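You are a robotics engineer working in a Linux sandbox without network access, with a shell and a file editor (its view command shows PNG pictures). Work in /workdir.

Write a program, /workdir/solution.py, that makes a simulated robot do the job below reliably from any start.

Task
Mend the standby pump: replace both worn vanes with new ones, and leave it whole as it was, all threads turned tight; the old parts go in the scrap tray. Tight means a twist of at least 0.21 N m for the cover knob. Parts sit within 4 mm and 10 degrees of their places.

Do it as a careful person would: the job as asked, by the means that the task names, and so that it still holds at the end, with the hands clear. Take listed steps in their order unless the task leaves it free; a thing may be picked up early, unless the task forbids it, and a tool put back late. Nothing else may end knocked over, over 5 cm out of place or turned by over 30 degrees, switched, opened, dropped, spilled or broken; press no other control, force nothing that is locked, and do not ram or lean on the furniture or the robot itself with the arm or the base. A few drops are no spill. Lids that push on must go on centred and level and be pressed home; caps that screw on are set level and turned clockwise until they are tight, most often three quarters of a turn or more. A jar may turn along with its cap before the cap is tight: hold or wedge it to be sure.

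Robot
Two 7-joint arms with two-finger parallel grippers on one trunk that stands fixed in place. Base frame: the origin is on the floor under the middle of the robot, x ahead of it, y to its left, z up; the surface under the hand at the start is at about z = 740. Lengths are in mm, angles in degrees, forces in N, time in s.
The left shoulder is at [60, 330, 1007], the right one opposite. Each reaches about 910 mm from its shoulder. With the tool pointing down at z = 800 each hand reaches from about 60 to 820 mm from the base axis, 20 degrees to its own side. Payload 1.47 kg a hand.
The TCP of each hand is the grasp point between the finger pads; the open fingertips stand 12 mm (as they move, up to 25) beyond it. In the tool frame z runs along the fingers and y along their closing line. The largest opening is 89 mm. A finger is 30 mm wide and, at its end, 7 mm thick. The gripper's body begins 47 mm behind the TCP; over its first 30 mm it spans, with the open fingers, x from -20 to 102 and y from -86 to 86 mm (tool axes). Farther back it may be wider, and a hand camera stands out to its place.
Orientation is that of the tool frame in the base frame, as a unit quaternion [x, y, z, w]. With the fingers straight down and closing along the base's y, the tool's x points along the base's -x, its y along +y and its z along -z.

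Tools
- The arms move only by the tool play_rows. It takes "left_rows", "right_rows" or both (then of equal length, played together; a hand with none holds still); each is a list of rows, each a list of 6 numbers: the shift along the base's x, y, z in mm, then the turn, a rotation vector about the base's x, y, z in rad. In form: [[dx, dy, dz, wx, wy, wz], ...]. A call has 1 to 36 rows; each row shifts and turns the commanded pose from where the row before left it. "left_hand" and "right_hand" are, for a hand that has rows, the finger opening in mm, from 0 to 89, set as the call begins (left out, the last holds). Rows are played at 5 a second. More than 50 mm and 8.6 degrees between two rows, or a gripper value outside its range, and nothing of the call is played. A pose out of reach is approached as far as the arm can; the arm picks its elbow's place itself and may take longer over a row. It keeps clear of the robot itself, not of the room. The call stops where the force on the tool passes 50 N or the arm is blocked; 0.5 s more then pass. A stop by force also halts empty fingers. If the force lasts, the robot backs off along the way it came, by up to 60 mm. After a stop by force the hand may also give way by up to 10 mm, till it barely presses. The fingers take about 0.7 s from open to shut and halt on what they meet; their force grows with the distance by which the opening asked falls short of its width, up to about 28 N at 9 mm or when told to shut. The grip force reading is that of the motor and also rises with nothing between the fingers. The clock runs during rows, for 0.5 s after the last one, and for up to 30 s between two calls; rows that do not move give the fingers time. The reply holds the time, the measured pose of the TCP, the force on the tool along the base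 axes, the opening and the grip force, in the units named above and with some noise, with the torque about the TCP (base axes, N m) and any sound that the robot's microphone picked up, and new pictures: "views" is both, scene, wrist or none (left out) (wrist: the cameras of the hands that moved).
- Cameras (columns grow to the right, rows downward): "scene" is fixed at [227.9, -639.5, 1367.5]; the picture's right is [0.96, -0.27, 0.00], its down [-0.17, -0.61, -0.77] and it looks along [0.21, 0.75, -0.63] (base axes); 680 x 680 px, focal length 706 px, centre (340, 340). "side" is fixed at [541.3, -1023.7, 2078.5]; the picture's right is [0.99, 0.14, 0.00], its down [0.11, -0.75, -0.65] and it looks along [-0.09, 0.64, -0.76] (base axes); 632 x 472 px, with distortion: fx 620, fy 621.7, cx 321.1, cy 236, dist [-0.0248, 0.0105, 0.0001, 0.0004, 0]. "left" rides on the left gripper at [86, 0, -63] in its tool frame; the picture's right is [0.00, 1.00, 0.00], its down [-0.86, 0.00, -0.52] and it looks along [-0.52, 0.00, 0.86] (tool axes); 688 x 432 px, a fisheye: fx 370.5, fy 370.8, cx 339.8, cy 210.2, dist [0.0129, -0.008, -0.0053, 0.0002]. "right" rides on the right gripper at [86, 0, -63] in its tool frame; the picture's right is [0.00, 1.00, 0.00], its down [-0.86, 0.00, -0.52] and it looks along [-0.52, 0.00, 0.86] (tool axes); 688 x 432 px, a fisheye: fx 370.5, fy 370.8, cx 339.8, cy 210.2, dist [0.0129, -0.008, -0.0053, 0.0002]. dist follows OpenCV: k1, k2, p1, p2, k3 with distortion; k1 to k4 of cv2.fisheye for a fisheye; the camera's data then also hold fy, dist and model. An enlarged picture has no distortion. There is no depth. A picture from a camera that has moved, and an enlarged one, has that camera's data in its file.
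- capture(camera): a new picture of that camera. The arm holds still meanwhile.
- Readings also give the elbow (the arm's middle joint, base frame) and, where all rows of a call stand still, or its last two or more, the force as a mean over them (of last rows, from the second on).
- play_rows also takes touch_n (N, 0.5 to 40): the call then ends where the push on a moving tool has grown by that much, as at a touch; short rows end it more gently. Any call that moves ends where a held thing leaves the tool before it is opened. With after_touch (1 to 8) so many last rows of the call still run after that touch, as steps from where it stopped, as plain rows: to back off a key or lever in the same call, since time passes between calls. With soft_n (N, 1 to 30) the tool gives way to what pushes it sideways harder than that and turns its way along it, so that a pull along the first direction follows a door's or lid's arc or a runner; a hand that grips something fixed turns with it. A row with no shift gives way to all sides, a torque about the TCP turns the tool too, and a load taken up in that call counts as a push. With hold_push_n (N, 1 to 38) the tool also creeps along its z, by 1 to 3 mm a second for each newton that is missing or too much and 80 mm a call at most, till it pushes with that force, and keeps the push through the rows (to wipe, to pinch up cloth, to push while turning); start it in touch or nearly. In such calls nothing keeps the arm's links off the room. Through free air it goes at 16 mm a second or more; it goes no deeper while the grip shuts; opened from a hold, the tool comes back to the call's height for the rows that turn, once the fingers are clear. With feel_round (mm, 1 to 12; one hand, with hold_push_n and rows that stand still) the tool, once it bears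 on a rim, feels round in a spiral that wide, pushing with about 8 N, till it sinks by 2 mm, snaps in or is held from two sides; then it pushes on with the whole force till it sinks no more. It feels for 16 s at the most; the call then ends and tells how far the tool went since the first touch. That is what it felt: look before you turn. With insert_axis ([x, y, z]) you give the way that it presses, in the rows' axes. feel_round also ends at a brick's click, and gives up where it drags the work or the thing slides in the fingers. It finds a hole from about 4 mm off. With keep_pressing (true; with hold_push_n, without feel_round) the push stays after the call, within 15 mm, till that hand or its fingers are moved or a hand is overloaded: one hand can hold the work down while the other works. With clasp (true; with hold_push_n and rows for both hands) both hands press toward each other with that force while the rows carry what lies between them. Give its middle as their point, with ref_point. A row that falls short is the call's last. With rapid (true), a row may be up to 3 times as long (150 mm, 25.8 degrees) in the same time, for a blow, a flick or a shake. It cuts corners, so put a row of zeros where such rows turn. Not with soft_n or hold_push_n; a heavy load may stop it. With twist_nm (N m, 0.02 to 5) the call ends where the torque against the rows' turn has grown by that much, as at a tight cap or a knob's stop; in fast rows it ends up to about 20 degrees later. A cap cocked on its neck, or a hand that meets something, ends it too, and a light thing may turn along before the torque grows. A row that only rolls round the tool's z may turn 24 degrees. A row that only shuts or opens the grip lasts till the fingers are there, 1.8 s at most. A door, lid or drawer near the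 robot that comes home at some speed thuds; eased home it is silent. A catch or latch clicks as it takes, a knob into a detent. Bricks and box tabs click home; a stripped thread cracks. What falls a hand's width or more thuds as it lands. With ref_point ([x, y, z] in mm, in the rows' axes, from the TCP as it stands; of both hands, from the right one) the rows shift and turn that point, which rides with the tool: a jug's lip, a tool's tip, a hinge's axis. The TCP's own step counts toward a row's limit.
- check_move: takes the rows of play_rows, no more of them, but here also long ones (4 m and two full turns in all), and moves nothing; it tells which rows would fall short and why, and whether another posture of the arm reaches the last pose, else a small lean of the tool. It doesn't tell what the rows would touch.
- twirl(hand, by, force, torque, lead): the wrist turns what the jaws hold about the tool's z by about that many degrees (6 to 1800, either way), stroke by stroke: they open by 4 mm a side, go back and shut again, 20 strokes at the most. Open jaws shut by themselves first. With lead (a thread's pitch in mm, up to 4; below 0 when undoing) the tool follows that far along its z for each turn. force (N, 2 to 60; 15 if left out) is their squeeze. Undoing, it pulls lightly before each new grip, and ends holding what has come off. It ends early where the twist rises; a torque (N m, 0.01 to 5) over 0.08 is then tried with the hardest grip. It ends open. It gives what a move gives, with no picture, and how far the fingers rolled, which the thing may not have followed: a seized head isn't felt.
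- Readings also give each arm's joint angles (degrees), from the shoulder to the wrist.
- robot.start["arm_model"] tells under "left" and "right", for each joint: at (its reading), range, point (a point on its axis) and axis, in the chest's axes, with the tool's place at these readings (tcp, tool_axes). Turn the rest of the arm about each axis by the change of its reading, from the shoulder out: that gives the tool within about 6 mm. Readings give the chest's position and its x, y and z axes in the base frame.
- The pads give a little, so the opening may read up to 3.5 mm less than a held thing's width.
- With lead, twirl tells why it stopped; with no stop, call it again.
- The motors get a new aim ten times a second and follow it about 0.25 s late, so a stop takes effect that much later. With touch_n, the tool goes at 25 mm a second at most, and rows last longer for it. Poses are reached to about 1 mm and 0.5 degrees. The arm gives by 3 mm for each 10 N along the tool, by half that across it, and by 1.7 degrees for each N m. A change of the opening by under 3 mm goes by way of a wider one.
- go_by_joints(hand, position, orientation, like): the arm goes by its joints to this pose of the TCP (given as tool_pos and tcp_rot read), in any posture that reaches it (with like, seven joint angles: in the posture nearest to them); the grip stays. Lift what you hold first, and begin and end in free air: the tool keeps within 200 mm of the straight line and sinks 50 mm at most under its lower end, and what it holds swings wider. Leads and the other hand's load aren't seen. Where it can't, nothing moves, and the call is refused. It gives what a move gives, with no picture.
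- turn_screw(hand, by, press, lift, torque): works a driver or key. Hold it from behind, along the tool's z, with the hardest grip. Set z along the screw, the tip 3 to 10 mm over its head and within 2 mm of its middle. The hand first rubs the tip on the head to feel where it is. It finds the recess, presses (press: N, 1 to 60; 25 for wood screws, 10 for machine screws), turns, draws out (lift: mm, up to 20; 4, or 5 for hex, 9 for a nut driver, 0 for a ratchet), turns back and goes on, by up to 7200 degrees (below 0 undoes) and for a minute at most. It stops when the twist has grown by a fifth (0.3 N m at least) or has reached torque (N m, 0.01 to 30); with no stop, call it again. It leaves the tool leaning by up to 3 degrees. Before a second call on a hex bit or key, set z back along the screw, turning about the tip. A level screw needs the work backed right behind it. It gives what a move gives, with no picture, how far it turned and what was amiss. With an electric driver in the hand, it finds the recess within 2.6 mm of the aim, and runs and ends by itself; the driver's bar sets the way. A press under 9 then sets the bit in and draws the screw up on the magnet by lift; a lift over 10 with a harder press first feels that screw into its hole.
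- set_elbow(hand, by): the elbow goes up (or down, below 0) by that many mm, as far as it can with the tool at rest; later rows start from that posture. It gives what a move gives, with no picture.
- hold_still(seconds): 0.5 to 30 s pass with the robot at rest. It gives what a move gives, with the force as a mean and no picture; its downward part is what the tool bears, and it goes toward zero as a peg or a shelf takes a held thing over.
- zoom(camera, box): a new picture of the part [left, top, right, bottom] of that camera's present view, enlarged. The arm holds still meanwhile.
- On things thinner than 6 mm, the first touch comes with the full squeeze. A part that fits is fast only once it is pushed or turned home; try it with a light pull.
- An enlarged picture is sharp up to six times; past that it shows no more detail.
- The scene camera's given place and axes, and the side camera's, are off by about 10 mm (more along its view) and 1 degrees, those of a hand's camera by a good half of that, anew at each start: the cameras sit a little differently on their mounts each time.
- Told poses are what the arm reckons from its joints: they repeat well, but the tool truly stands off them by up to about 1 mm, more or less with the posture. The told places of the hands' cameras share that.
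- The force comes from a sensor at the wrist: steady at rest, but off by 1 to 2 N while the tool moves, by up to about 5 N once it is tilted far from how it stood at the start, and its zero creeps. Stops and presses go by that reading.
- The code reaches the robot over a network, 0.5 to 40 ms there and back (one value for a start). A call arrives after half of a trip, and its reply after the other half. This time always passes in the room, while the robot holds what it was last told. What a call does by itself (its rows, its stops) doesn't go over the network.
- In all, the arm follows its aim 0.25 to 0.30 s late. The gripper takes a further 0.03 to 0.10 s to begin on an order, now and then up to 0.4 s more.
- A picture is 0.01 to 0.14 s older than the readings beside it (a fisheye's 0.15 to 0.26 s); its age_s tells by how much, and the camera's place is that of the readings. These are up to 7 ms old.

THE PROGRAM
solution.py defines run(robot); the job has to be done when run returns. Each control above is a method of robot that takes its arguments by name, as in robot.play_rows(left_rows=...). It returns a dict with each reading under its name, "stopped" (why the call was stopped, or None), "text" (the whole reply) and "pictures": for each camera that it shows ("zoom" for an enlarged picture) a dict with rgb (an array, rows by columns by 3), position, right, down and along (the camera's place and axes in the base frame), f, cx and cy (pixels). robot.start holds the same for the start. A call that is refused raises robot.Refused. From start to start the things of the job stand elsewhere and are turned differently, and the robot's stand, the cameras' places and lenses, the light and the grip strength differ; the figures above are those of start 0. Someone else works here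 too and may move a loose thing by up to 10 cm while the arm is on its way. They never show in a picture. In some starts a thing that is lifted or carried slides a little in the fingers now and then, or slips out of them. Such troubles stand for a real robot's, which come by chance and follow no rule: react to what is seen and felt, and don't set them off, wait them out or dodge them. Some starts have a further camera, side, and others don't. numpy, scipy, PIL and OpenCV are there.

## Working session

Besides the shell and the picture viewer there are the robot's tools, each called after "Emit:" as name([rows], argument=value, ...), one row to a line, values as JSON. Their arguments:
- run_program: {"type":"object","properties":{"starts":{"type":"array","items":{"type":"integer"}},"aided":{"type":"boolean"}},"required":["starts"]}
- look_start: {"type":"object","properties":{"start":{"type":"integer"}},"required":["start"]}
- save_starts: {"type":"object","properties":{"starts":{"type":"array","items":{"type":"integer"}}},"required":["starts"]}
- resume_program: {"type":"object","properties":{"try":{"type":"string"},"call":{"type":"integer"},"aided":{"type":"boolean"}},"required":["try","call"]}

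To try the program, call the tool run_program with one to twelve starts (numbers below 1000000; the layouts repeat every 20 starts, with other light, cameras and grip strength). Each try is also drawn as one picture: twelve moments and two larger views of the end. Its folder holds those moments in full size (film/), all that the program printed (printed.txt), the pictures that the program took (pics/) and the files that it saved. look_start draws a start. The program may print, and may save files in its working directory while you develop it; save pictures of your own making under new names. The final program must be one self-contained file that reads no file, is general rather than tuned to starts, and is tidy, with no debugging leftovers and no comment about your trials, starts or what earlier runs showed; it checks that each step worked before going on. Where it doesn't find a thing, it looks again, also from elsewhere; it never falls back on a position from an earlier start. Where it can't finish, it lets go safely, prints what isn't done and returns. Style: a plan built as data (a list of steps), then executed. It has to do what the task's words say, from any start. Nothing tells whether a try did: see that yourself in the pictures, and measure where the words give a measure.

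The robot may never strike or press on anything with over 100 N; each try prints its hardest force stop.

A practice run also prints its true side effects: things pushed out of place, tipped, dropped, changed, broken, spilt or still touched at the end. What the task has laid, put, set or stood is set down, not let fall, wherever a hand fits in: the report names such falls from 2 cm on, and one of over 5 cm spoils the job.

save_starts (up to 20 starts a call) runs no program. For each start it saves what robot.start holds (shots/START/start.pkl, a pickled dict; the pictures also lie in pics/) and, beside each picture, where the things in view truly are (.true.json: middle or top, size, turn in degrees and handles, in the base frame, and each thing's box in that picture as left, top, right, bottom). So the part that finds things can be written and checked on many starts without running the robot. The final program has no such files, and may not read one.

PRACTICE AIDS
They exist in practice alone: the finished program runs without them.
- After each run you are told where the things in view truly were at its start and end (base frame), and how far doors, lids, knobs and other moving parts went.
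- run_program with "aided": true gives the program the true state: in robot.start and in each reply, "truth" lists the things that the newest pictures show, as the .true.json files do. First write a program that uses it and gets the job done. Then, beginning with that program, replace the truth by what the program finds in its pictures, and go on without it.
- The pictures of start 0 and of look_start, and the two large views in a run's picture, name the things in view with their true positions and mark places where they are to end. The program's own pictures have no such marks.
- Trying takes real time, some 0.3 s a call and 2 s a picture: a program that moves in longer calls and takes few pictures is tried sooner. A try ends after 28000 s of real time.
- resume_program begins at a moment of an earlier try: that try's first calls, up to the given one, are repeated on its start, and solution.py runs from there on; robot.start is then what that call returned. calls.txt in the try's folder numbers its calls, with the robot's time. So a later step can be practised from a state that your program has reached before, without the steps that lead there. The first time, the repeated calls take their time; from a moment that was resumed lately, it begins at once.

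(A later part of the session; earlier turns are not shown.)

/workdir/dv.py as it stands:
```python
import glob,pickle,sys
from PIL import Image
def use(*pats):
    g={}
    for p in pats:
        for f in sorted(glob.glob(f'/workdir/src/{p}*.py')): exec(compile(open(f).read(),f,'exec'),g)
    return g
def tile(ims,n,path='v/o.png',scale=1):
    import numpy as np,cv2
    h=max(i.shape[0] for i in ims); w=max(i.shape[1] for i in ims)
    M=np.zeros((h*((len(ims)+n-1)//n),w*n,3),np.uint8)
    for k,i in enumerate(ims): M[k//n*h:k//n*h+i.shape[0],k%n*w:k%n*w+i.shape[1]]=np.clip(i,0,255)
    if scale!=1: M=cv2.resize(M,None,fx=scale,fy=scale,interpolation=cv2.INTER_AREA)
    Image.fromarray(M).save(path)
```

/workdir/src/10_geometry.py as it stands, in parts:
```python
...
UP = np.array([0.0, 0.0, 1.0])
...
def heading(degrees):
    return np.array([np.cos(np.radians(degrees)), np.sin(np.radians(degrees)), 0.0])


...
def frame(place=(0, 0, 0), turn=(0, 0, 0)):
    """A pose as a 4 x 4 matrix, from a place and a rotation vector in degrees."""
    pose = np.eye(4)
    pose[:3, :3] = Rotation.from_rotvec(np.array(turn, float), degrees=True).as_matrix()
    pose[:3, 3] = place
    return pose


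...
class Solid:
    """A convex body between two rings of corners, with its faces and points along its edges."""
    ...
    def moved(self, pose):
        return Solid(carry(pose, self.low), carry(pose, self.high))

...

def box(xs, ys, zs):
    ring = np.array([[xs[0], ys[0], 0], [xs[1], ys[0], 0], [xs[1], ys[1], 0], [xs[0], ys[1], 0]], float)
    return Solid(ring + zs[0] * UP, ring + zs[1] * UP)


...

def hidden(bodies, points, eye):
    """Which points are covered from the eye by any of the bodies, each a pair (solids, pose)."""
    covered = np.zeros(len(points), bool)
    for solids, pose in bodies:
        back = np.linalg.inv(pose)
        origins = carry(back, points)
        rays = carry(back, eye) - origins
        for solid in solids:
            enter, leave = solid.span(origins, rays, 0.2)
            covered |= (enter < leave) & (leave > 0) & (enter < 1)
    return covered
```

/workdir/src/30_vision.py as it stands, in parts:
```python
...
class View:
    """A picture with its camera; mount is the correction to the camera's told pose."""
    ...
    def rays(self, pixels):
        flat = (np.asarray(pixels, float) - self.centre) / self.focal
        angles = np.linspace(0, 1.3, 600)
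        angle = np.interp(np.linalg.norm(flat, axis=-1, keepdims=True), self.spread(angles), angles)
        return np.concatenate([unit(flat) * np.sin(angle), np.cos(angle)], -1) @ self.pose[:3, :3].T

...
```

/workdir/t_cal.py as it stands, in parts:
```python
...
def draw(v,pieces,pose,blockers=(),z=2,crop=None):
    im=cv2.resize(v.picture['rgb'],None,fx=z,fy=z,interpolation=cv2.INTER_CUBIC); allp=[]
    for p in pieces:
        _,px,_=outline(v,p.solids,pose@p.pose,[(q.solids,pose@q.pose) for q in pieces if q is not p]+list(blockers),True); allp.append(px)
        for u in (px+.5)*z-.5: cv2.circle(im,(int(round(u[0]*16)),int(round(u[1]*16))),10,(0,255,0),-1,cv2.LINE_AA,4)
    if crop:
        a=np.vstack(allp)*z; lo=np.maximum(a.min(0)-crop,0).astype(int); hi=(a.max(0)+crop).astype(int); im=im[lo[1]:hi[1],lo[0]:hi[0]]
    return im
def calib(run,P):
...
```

View /workdir/v/o.png

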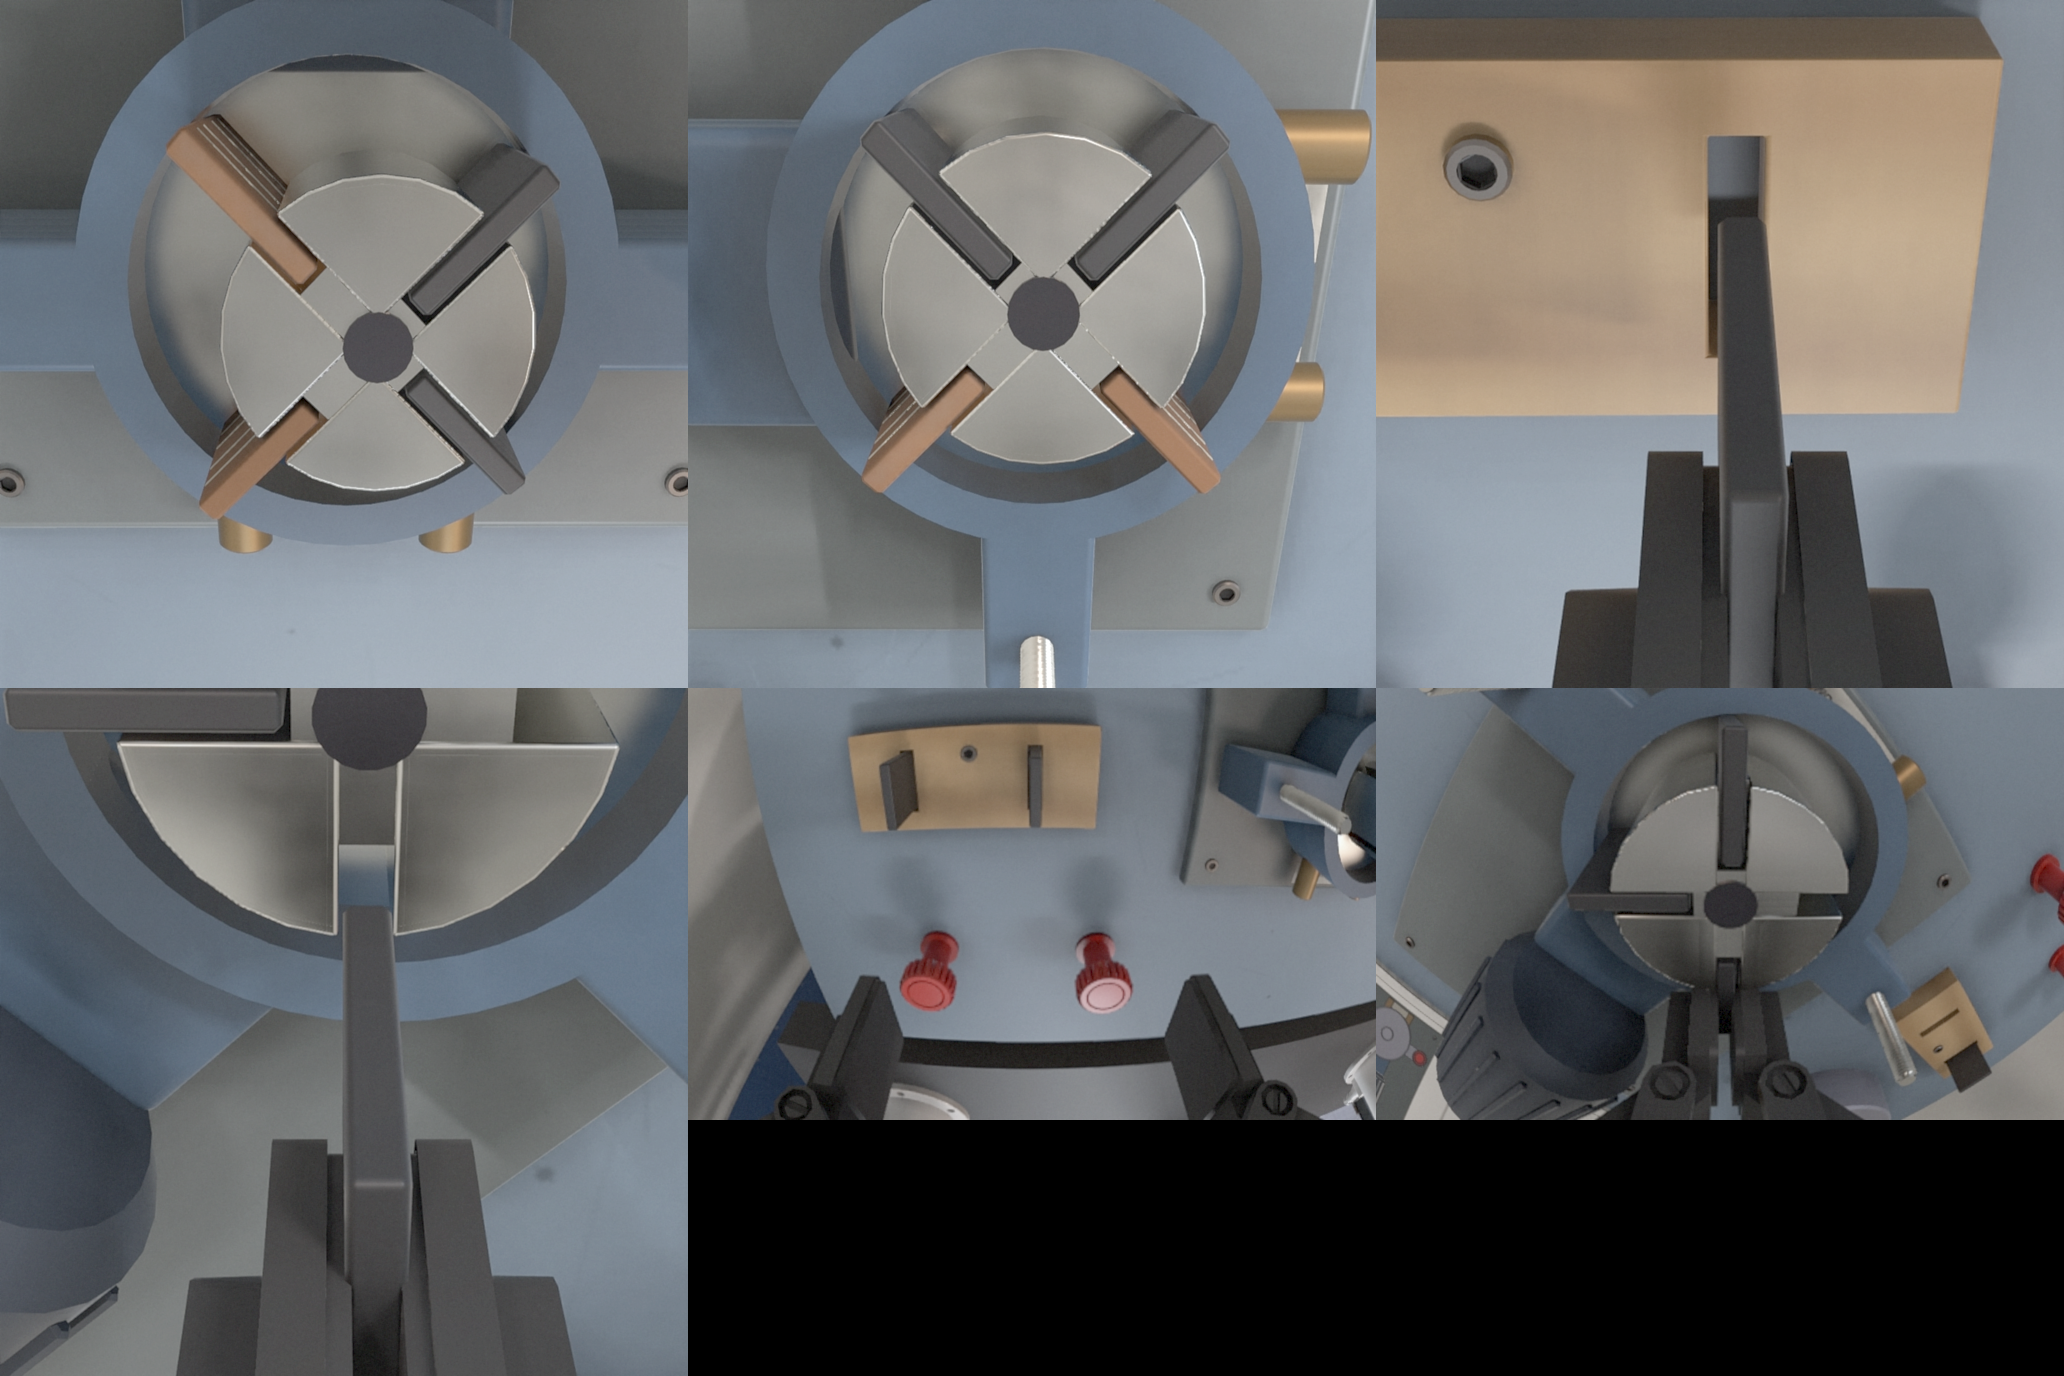

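```bash
cd /workdir; python3 - <<'E'
import re
s=open('src/10_geometry.py').read()
a=s.index('def box('); b=s.index('def hidden(')
s=s[:a]+'''def prism(ring, zs, taper=1.0):
    ring = np.array([[p[0], p[1], 0.0] for p in ring])
    return Solid(ring + zs[0] * UP, ring * taper + zs[1] * UP)


def box(xs, ys, zs):
    (x0, x1), (y0, y1) = sorted(xs), sorted(ys)
    return prism([(x0, y0), (x1, y0), (x1, y1), (x0, y1)], zs)


def arc(radius, start, end, count):
    return [radius * heading(a) for a in np.linspace(start, end, count)]


def drum(radius, zs, taper=1.0, sides=24):
    return prism(arc(radius, 0, 360, sides + 1)[:-1], zs, taper)


'''+s[b:]
open('src/10_geometry.py','w').write(s)
E
cat > src/20_model.py <<'E'
# ---------------------------------------------------------------- shapes, in mm

KNOB = [drum(12, (0, 4)), drum(8.3, (2, 33)), drum(15.8, (30.7, 42)), drum(15.8, (42, 44), 0.875)]
COVER = [drum(53, (0, 33), sides=48), drum(53, (33, 35), 0.965, 48), drum(14, (30, 62)), box((-13, 13), (-96, 96), (0, 12))]
VANE = [box((-14.5, 14.5), (-2.5, 2.5), (0, 44))]
PLATE = [box((-73, 202), (-108, 108), (0, 8))]
HOUSING = [drum(52, (8, 33)), *(prism([*arc(52, a, a + 30, 4), *arc(43, a + 30, a, 2)], (33, 50)) for a in range(0, 360, 30)),
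           box((-13, 13), (48, 96), (8, 50)), box((-13, 13), (-48, -96), (8, 50))]
STUDS = [drum(4, (50, 89), sides=12).moved(frame((0, y, 0))) for y in (82, -82)]
DRIVE = [box((48, 80), (-20, 20), (8, 44)), drum(42, (72, 200), sides=16).moved(frame((0, 0, 50), (0, 90, 0))),
         *(drum(6.5, (-70, -45), sides=8).moved(frame((0, y, 26), (0, 90, 0))) for y in (22, -22))]
ROTOR = [prism([(3.5, 3.5), *arc(26, 7.7, 82.3, 7)], (0, 44)).moved(frame(turn=(0, 0, a))) for a in range(0, 360, 90)]
HOLDER = [box((-26, 26), (-60, 60), (0, 16))]
TRAY = [box((-65, 65), (-55, 55), (0, 25))]
E
cat > t_model.py <<'E'
from t_cal import *
S,views,f,pcs=calib('010_start1',(420,10,740))
G={s['tag']:s for s in S}
def V(t): return View(G[t],f.mount)
pump=[Piece(PLATE+HOUSING+STUDS+DRIVE),Piece(ROTOR,frame((0,-5,33),(0,0,45))),Piece(HOLDER,frame((-10,220,0)))]
def gam(im): return (255*(im/255.)**.6).astype(np.uint8)
if __name__=='__main__':
    tile([gam(draw(V(t),pump,f.pose,z=z)) for t,z in (('rotorz180',1.4),('rotorz90',1.4),('holder0',1.4),('cal5',1.4))],2)
E
python3 t_model.py
```

```text
010_start1 [420.45  10.54 738.55] [0.   0.   0.37] [-3.75  1.37 -1.52] [ 0.37  0.65 -0.32] 0.6272136569023132
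010_start1 [420.59  10.47 737.95] [0.   0.   0.25] [-3.61  0.86 -1.1 ] [ 0.28  0.56 -0.22] 0.6399499773979187
```

View /workdir/v/o.png

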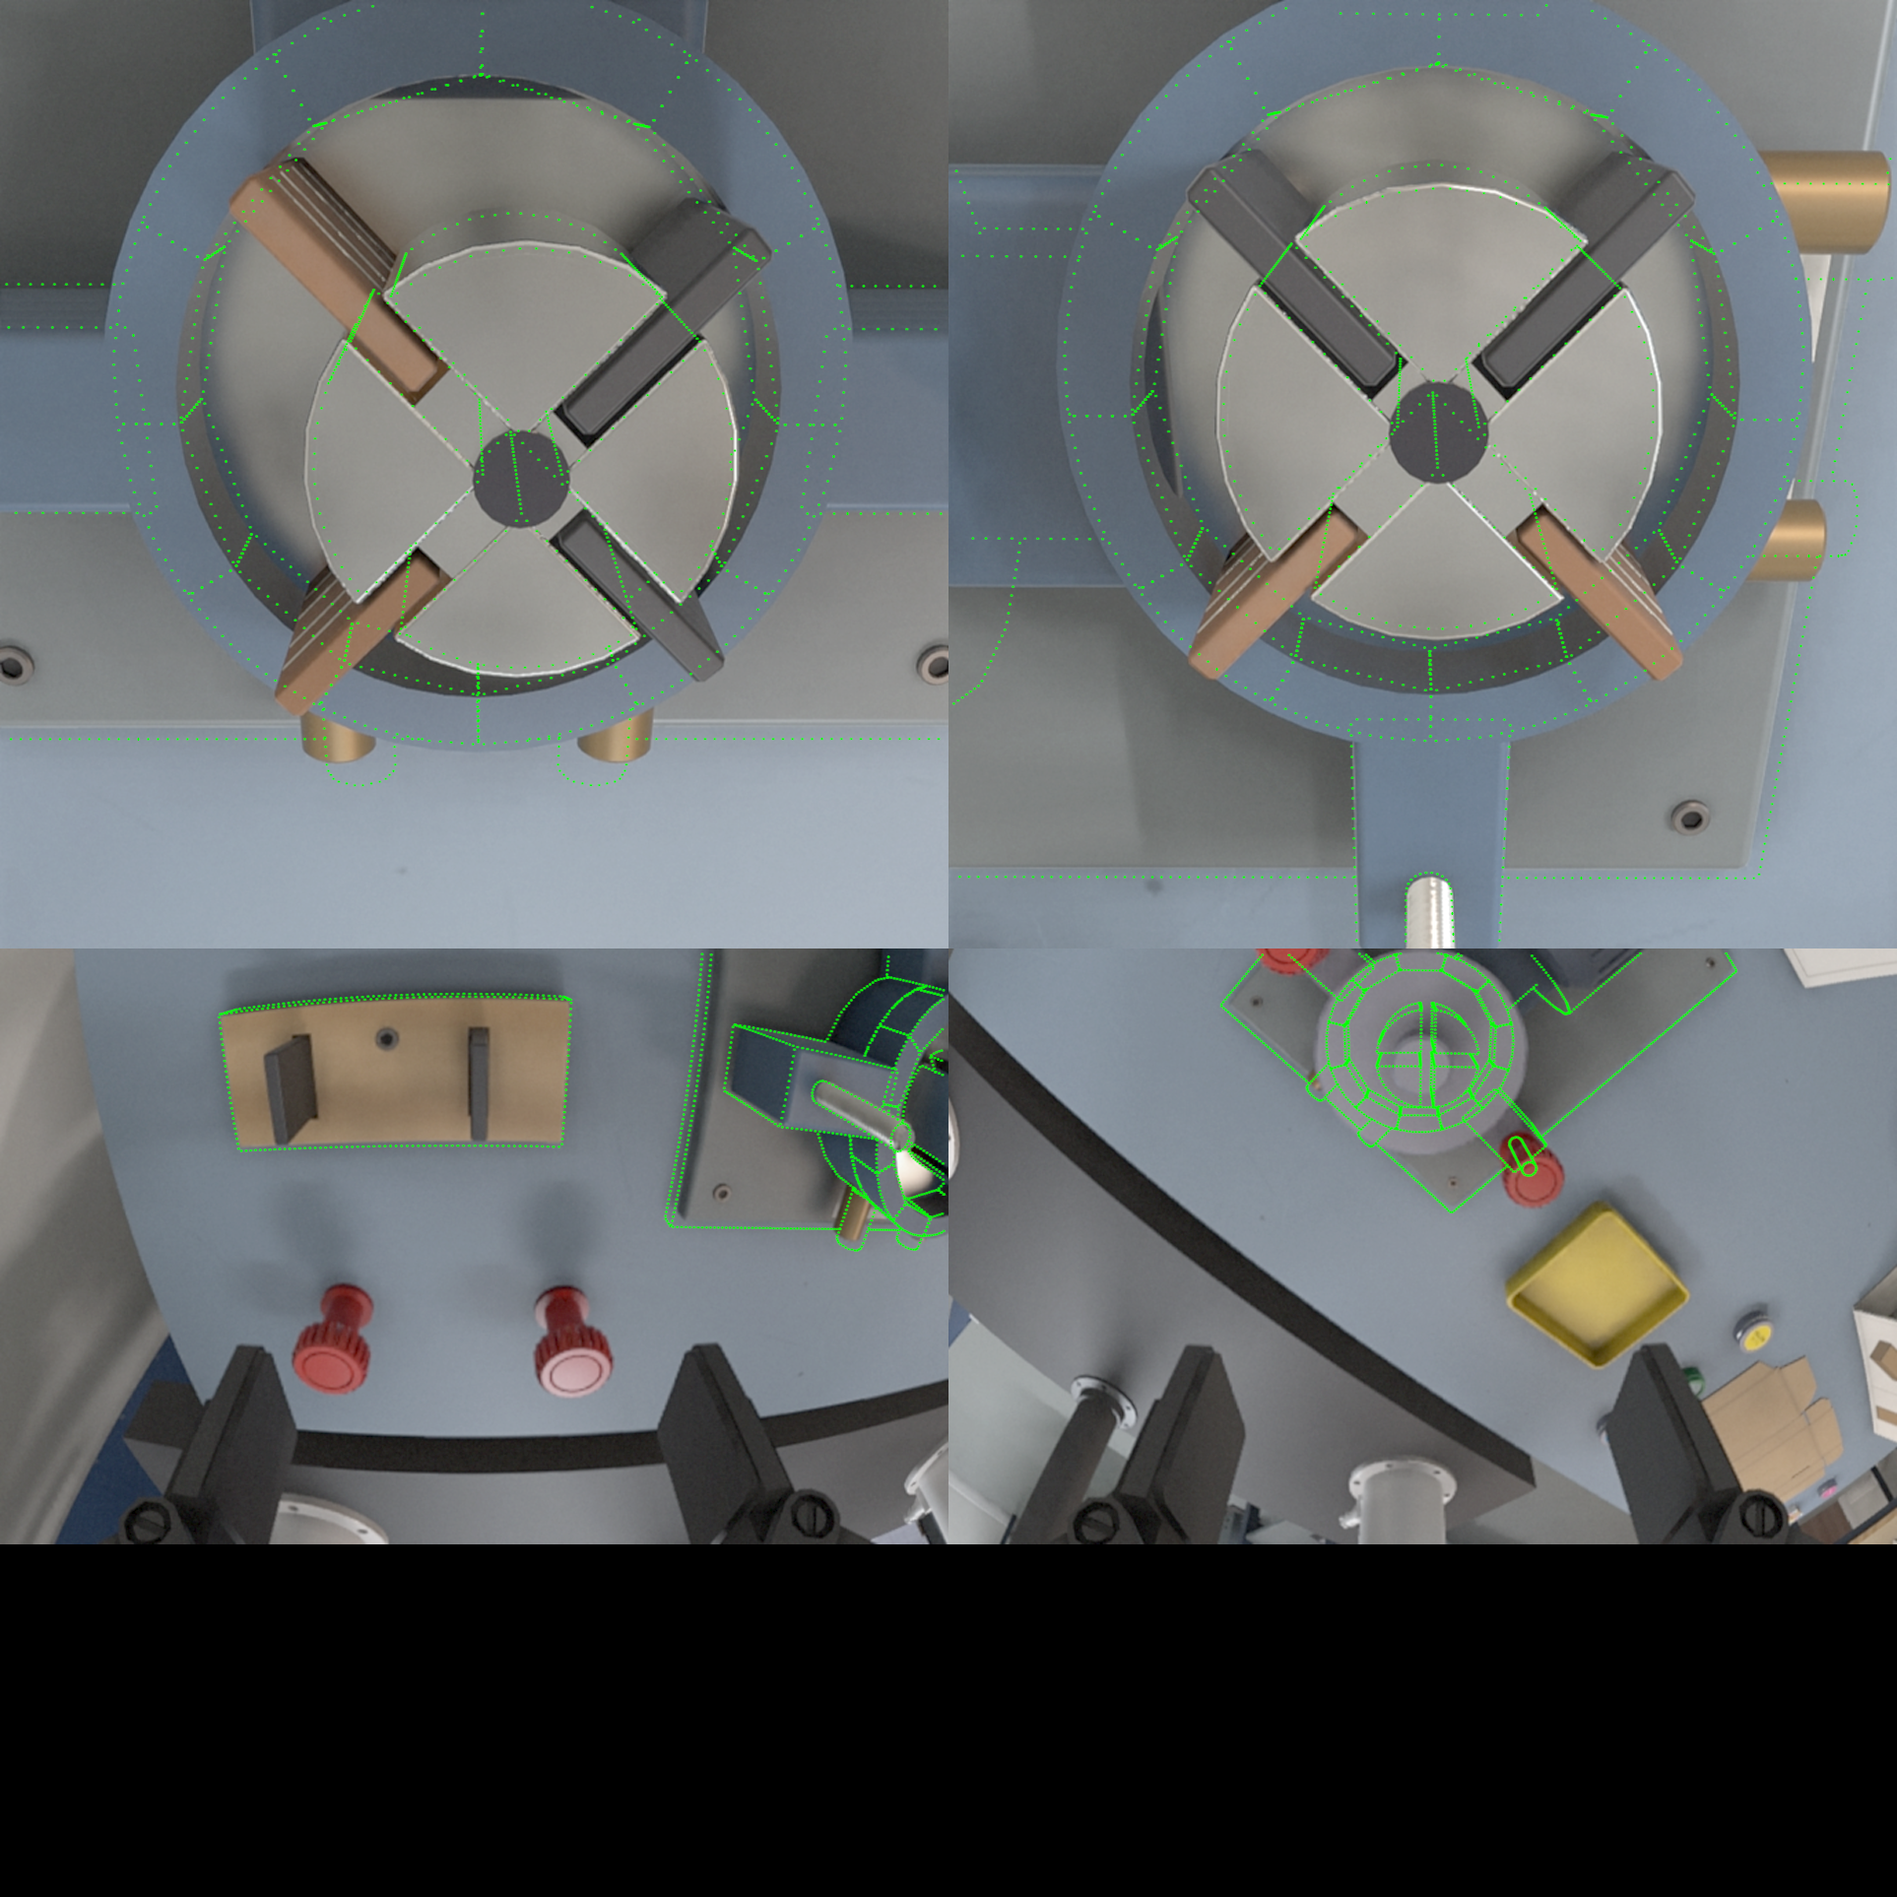

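```bash
cd /workdir; cat > src/10_geometry.py <<'E'
# ---------------------------------------------------------------- geometry (mm and degrees throughout)

UP = np.array([0.0, 0.0, 1.0])


def unit(v):
    return v / np.maximum(np.linalg.norm(v, axis=-1, keepdims=True), 1e-9)


def heading(degrees):
    return np.array([np.cos(np.radians(degrees)), np.sin(np.radians(degrees)), 0.0])


def bearing(v):
    return np.degrees(np.arctan2(v[1], v[0]))


def angle_between(a, b):
    return np.degrees(np.arccos(np.clip(unit(a) @ unit(b), -1, 1)))


def frame(place=(0, 0, 0), turn=(0, 0, 0)):
    """A pose as a 4 x 4 matrix, from a place and a rotation vector."""
    pose = np.eye(4)
    pose[:3, :3] = Rotation.from_rotvec(np.array(turn, float), degrees=True).as_matrix()
    pose[:3, 3] = place
    return pose


def spin(degrees):
    return frame(turn=(0, 0, degrees))


def place_of(pose):
    return pose[:3, 3].copy()


def turn_of(pose):
    return Rotation.from_matrix(pose[:3, :3]).as_rotvec(degrees=True)


def carry(pose, points):
    return np.asarray(points, float) @ pose[:3, :3].T + pose[:3, 3]


def raised(pose, by):
    return frame(by * UP) @ pose


def swing_onto(a, b):
    """The shortest turn that takes the direction a to the direction b."""
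    axis = np.cross(a, b)
    if np.linalg.norm(axis) < 1e-6:
        axis = np.cross(a, (0.6, 0.48, 0.64))
    return frame(turn=unit(axis) * angle_between(a, b))


class Solid:
    """A convex body between two rings of corners, with its faces and points along its edges."""

    def __init__(self, low, high):
        self.low, self.high = low, high
        self.corners = np.vstack([low, high])
        sides = unit(np.cross(np.roll(low, -1, 0) - low, high - low))
        top = unit(np.cross(low[1] - low[0], low[2] - low[1]))
        self.normals = np.vstack([sides, -top, top])
        self.offsets = np.sum(self.normals * np.vstack([low, low[0], high[0]]), 1)
        caps = np.broadcast_to(top, sides.shape)
        start, end = np.vstack([low, high, low]), np.vstack([np.roll(low, -1, 0), np.roll(high, -1, 0), high])
        counts = np.ceil(np.linalg.norm(end - start, axis=1) / 2.0).astype(int)
        edge = np.repeat(np.arange(len(counts)), counts)
        along = np.concatenate([(np.arange(n) + 0.5) / n for n in counts])[:, None]
        self.points = start[edge] + along * (end - start)[edge]
        self.tangents = unit(end - start)[edge]
        self.faces = np.stack([np.vstack([sides] * 3), np.vstack([-caps, caps, np.roll(sides, 1, 0)])], 1)[edge]

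    def moved(self, pose):
        return Solid(carry(pose, self.low), carry(pose, self.high))

    def span(self, origins, rays, shrink=0.0):
        """Where rays enter and leave the body, in multiples of their length."""
        room = self.offsets - shrink - origins @ self.normals.T
        rate = rays @ self.normals.T
        rate = np.where(np.abs(rate) < 1e-9, 1e-9, rate)
        steps = room / rate
        return np.where(rate < 0, steps, -np.inf).max(-1), np.where(rate > 0, steps, np.inf).min(-1)

    def filling(self, spacing):
        """Points on a grid through the body, and its corners."""
        ticks = [np.linspace(a, b, int((b - a) / spacing) + 2) for a, b in zip(self.corners.min(0), self.corners.max(0))]
        grid = np.stack(np.meshgrid(*ticks), -1).reshape(-1, 3)
        depth = (self.offsets - grid @ self.normals.T).min(1)
        return np.vstack([grid[(depth > -0.01) & (depth < spacing / 2)], self.corners])


def prism(ring, zs, taper=1.0):
    ring = np.array([[p[0], p[1], 0.0] for p in ring])
    return Solid(ring + zs[0] * UP, ring * taper + zs[1] * UP)


def box(xs, ys, zs):
    (x0, x1), (y0, y1) = sorted(xs), sorted(ys)
    return prism([(x0, y0), (x1, y0), (x1, y1), (x0, y1)], zs)


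def arc(radius, start, end, count):
    return [radius * heading(a) for a in np.linspace(start, end, count)]


def drum(radius, zs, taper=1.0, sides=24):
    return prism(arc(radius, 0, 360, sides + 1)[:-1], zs, taper)


def rod(radius, xs, y, z, sides=12):
    return drum(radius, xs, sides=sides).moved(frame((0, y, z), (0, 90, 0)))


def skin(solids, spacing):
    return np.vstack([solid.filling(spacing) for solid in solids])


def first_hit(bodies, origins, rays):
    """How many of their lengths rays go before they meet one of the bodies, each a pair (solids, pose)."""
    nearest = np.full(np.broadcast_shapes(origins.shape, rays.shape)[:-1], np.inf)
    for solids, pose in bodies:
        local = (origins - place_of(pose)) @ pose[:3, :3], rays @ pose[:3, :3]
        for solid in solids:
            enter, leave = solid.span(*local, 0.2)
            nearest = np.where((enter < leave) & (leave > 0), np.minimum(nearest, enter), nearest)
    return nearest


class Terrain:
    """The heights of the bench and of the bodies on it, on a grid of 1 mm round a centre."""

    HALF = 480

    def __init__(self, centre, bodies):
        self.corner = np.round(centre[:2]) - self.HALF
        self.heights = np.full((2 * self.HALF,) * 2, centre[2], np.float32)
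        self.layers = {0: self.heights}
        for solids, pose in bodies:
            for solid in solids:
                rows, columns = self.cells(carry(pose, solid.corners))
                window = np.s_[rows.min():rows.max() + 1, columns.min():columns.max() + 1]
                feet = self.places(window, 0)
                enter, leave = solid.span((feet - place_of(pose)) @ pose[:3, :3], pose[2, :3])
                self.heights[window] = np.maximum(self.heights[window], np.where(enter < leave, leave, 0))

    def cells(self, points):
        index = np.clip(np.round(points[..., :2] - self.corner).astype(int), 0, 2 * self.HALF - 1)
        return index[..., 0], index[..., 1]

    def places(self, window, z):
        rows, columns = np.mgrid[window]
        return np.stack([rows + self.corner[0], columns + self.corner[1], np.full(rows.shape, z)], -1)

    def under(self, points, margin=0):
        """The greatest height within the margin of each point; with a margin below 0, the least."""
        if margin not in self.layers:
            disc = cv2.getStructuringElement(cv2.MORPH_ELLIPSE, (2 * abs(margin) + 1,) * 2)
            self.layers[margin] = (cv2.dilate if margin > 0 else cv2.erode)(self.heights, disc)
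        return self.layers[margin][self.cells(points)]

    def gap(self, points, margin=0):
        """How far a body's points could sink before they touch."""
        return np.min(points[..., 2] - self.under(points, margin), -1)
E
cat > src/20_model.py <<'E'
# ---------------------------------------------------------------- shapes

KNOB = [drum(12, (0, 4)), drum(8.3, (2, 33)), drum(15.8, (30.7, 42)), drum(15.8, (42, 44), 0.875)]
COVER = [drum(53, (0, 33), sides=48), drum(53, (33, 35), 0.965, 48), drum(14, (30, 62)),
         box((-13, 13), (-96, 96), (0, 12))]
VANE = [box((-14.5, 14.5), (-2.5, 2.5), (0, 44))]
ROTOR = [prism([(3.5, 3.5), *arc(26, 7.7, 82.3, 7)], (0, 44)).moved(spin(a)) for a in range(0, 360, 90)]
HOLDER = [box((-26, 26), (-60, 60), (0, 16))]
TRAY = [box((-65, 65), (-55, 55), (0, 25))]
TRAY_SHELL = [box((-65, 65), (-55, 55), (0, 4)),
              *(box((60 * s, 65 * s), (-55, 55), (0, 25)) for s in (1, -1)),
              *(box((-65, 65), (50 * s, 55 * s), (0, 25)) for s in (1, -1))]

# The pump's frame lies on the bench under the middle of its bore, with x toward the motor.
STUD_SPAN, STUD_TOP, RIM, EAR_TOP, BORE_FLOOR, BORE_RADIUS = 164, 89, 50, 62, 33, 43
STUD_PLACES = [(0, STUD_SPAN / 2, 0), (0, -STUD_SPAN / 2, 0)]
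ROTOR_PLACE = (0, -5, BORE_FLOOR)
PLATE = [box((-72, 202), (-107, 107), (0, 8))]
STUDS = [drum(4, (RIM, STUD_TOP), sides=12).moved(frame(place)) for place in STUD_PLACES]
PUMP = [*PLATE, *STUDS, drum(53, (8, BORE_FLOOR)),
        *(prism([*arc(53, a, a + 30, 4), *arc(BORE_RADIUS + 1, a + 30, a, 2)], (BORE_FLOOR, RIM)) for a in range(0, 360, 30)),
        *(box((-13, 13), (48 * s, 96 * s), (8, RIM)) for s in (1, -1)),
        box((48, 80), (-30, 30), (8, 44)), rod(42, (72, 200), 0, 50, 16), rod(7, (-68, -45), 24, 26), rod(7, (-68, -45), -24, 26)]
KEEP_OUT = [box((225, 470), (-470, 470), (0, 260))]

HOLDER_SLOTS = [(0, -30, 0), (0, 30, 0)]
THREAD_PITCH = 1.25


def fingertip(opening):
    """How far the fingertips stand beyond the TCP."""
    return np.interp(opening, (0, 15, 30, 40, 60, 89), (24.4, 25.1, 24.9, 24.0, 21.1, 12.1))


@functools.lru_cache(None)
def fingers(opening):
    half, tip = opening / 2, fingertip(opening)
    pieces = [(15, 0, 7, -42, 0), (9, 0, 14, -50, -9), (12, -3, 22, -62, -42), (9, -half, min(54, 92 - half), -100, -58)]
    return [box((-x, x), (s * (half + inner), s * (half + outer)), (tip + back, tip + front))
            for s in (1, -1) for x, inner, outer, back, front in pieces]


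@functools.lru_cache(None)
def hand_points(opening):
    body = [box((-28, 28), (-56, 56), (-85, -48)), box((-60, 42), (-56, 56), (-200, -85)),
            box((60, 115), (-20, 20), (-110, -58)), box((-70, 70), (-70, 70), (-290, -200))]
    return np.vstack([skin(fingers(opening), 4), skin(body[:3], 8), skin(body[3:], 20)])
E
cat > src/00_head.py <<'E'
import functools
import itertools
from collections import namedtuple

import cv2
import numpy as np
from numpy.linalg import inv, norm
from scipy import ndimage
from scipy.spatial.transform import Rotation
E
python3 - <<'E'
from dv import *
g=use('00','10','20'); globals().update(g)
import time
t=time.time(); print(len(hand_points(48)),time.time()-t)
t=time.time(); T=Terrain(np.array([420,10,740.]),[(PUMP+KEEP_OUT,frame((420,10,740))),(ROTOR,frame((420,5,773),(0,0,45)))]); print(time.time()-t)
t=time.time(); T.under(np.zeros((1,3)),12); print(time.time()-t)
E
```

```text
5330 0.0056574344635009766
0.14725828170776367
0.04349780082702637
```

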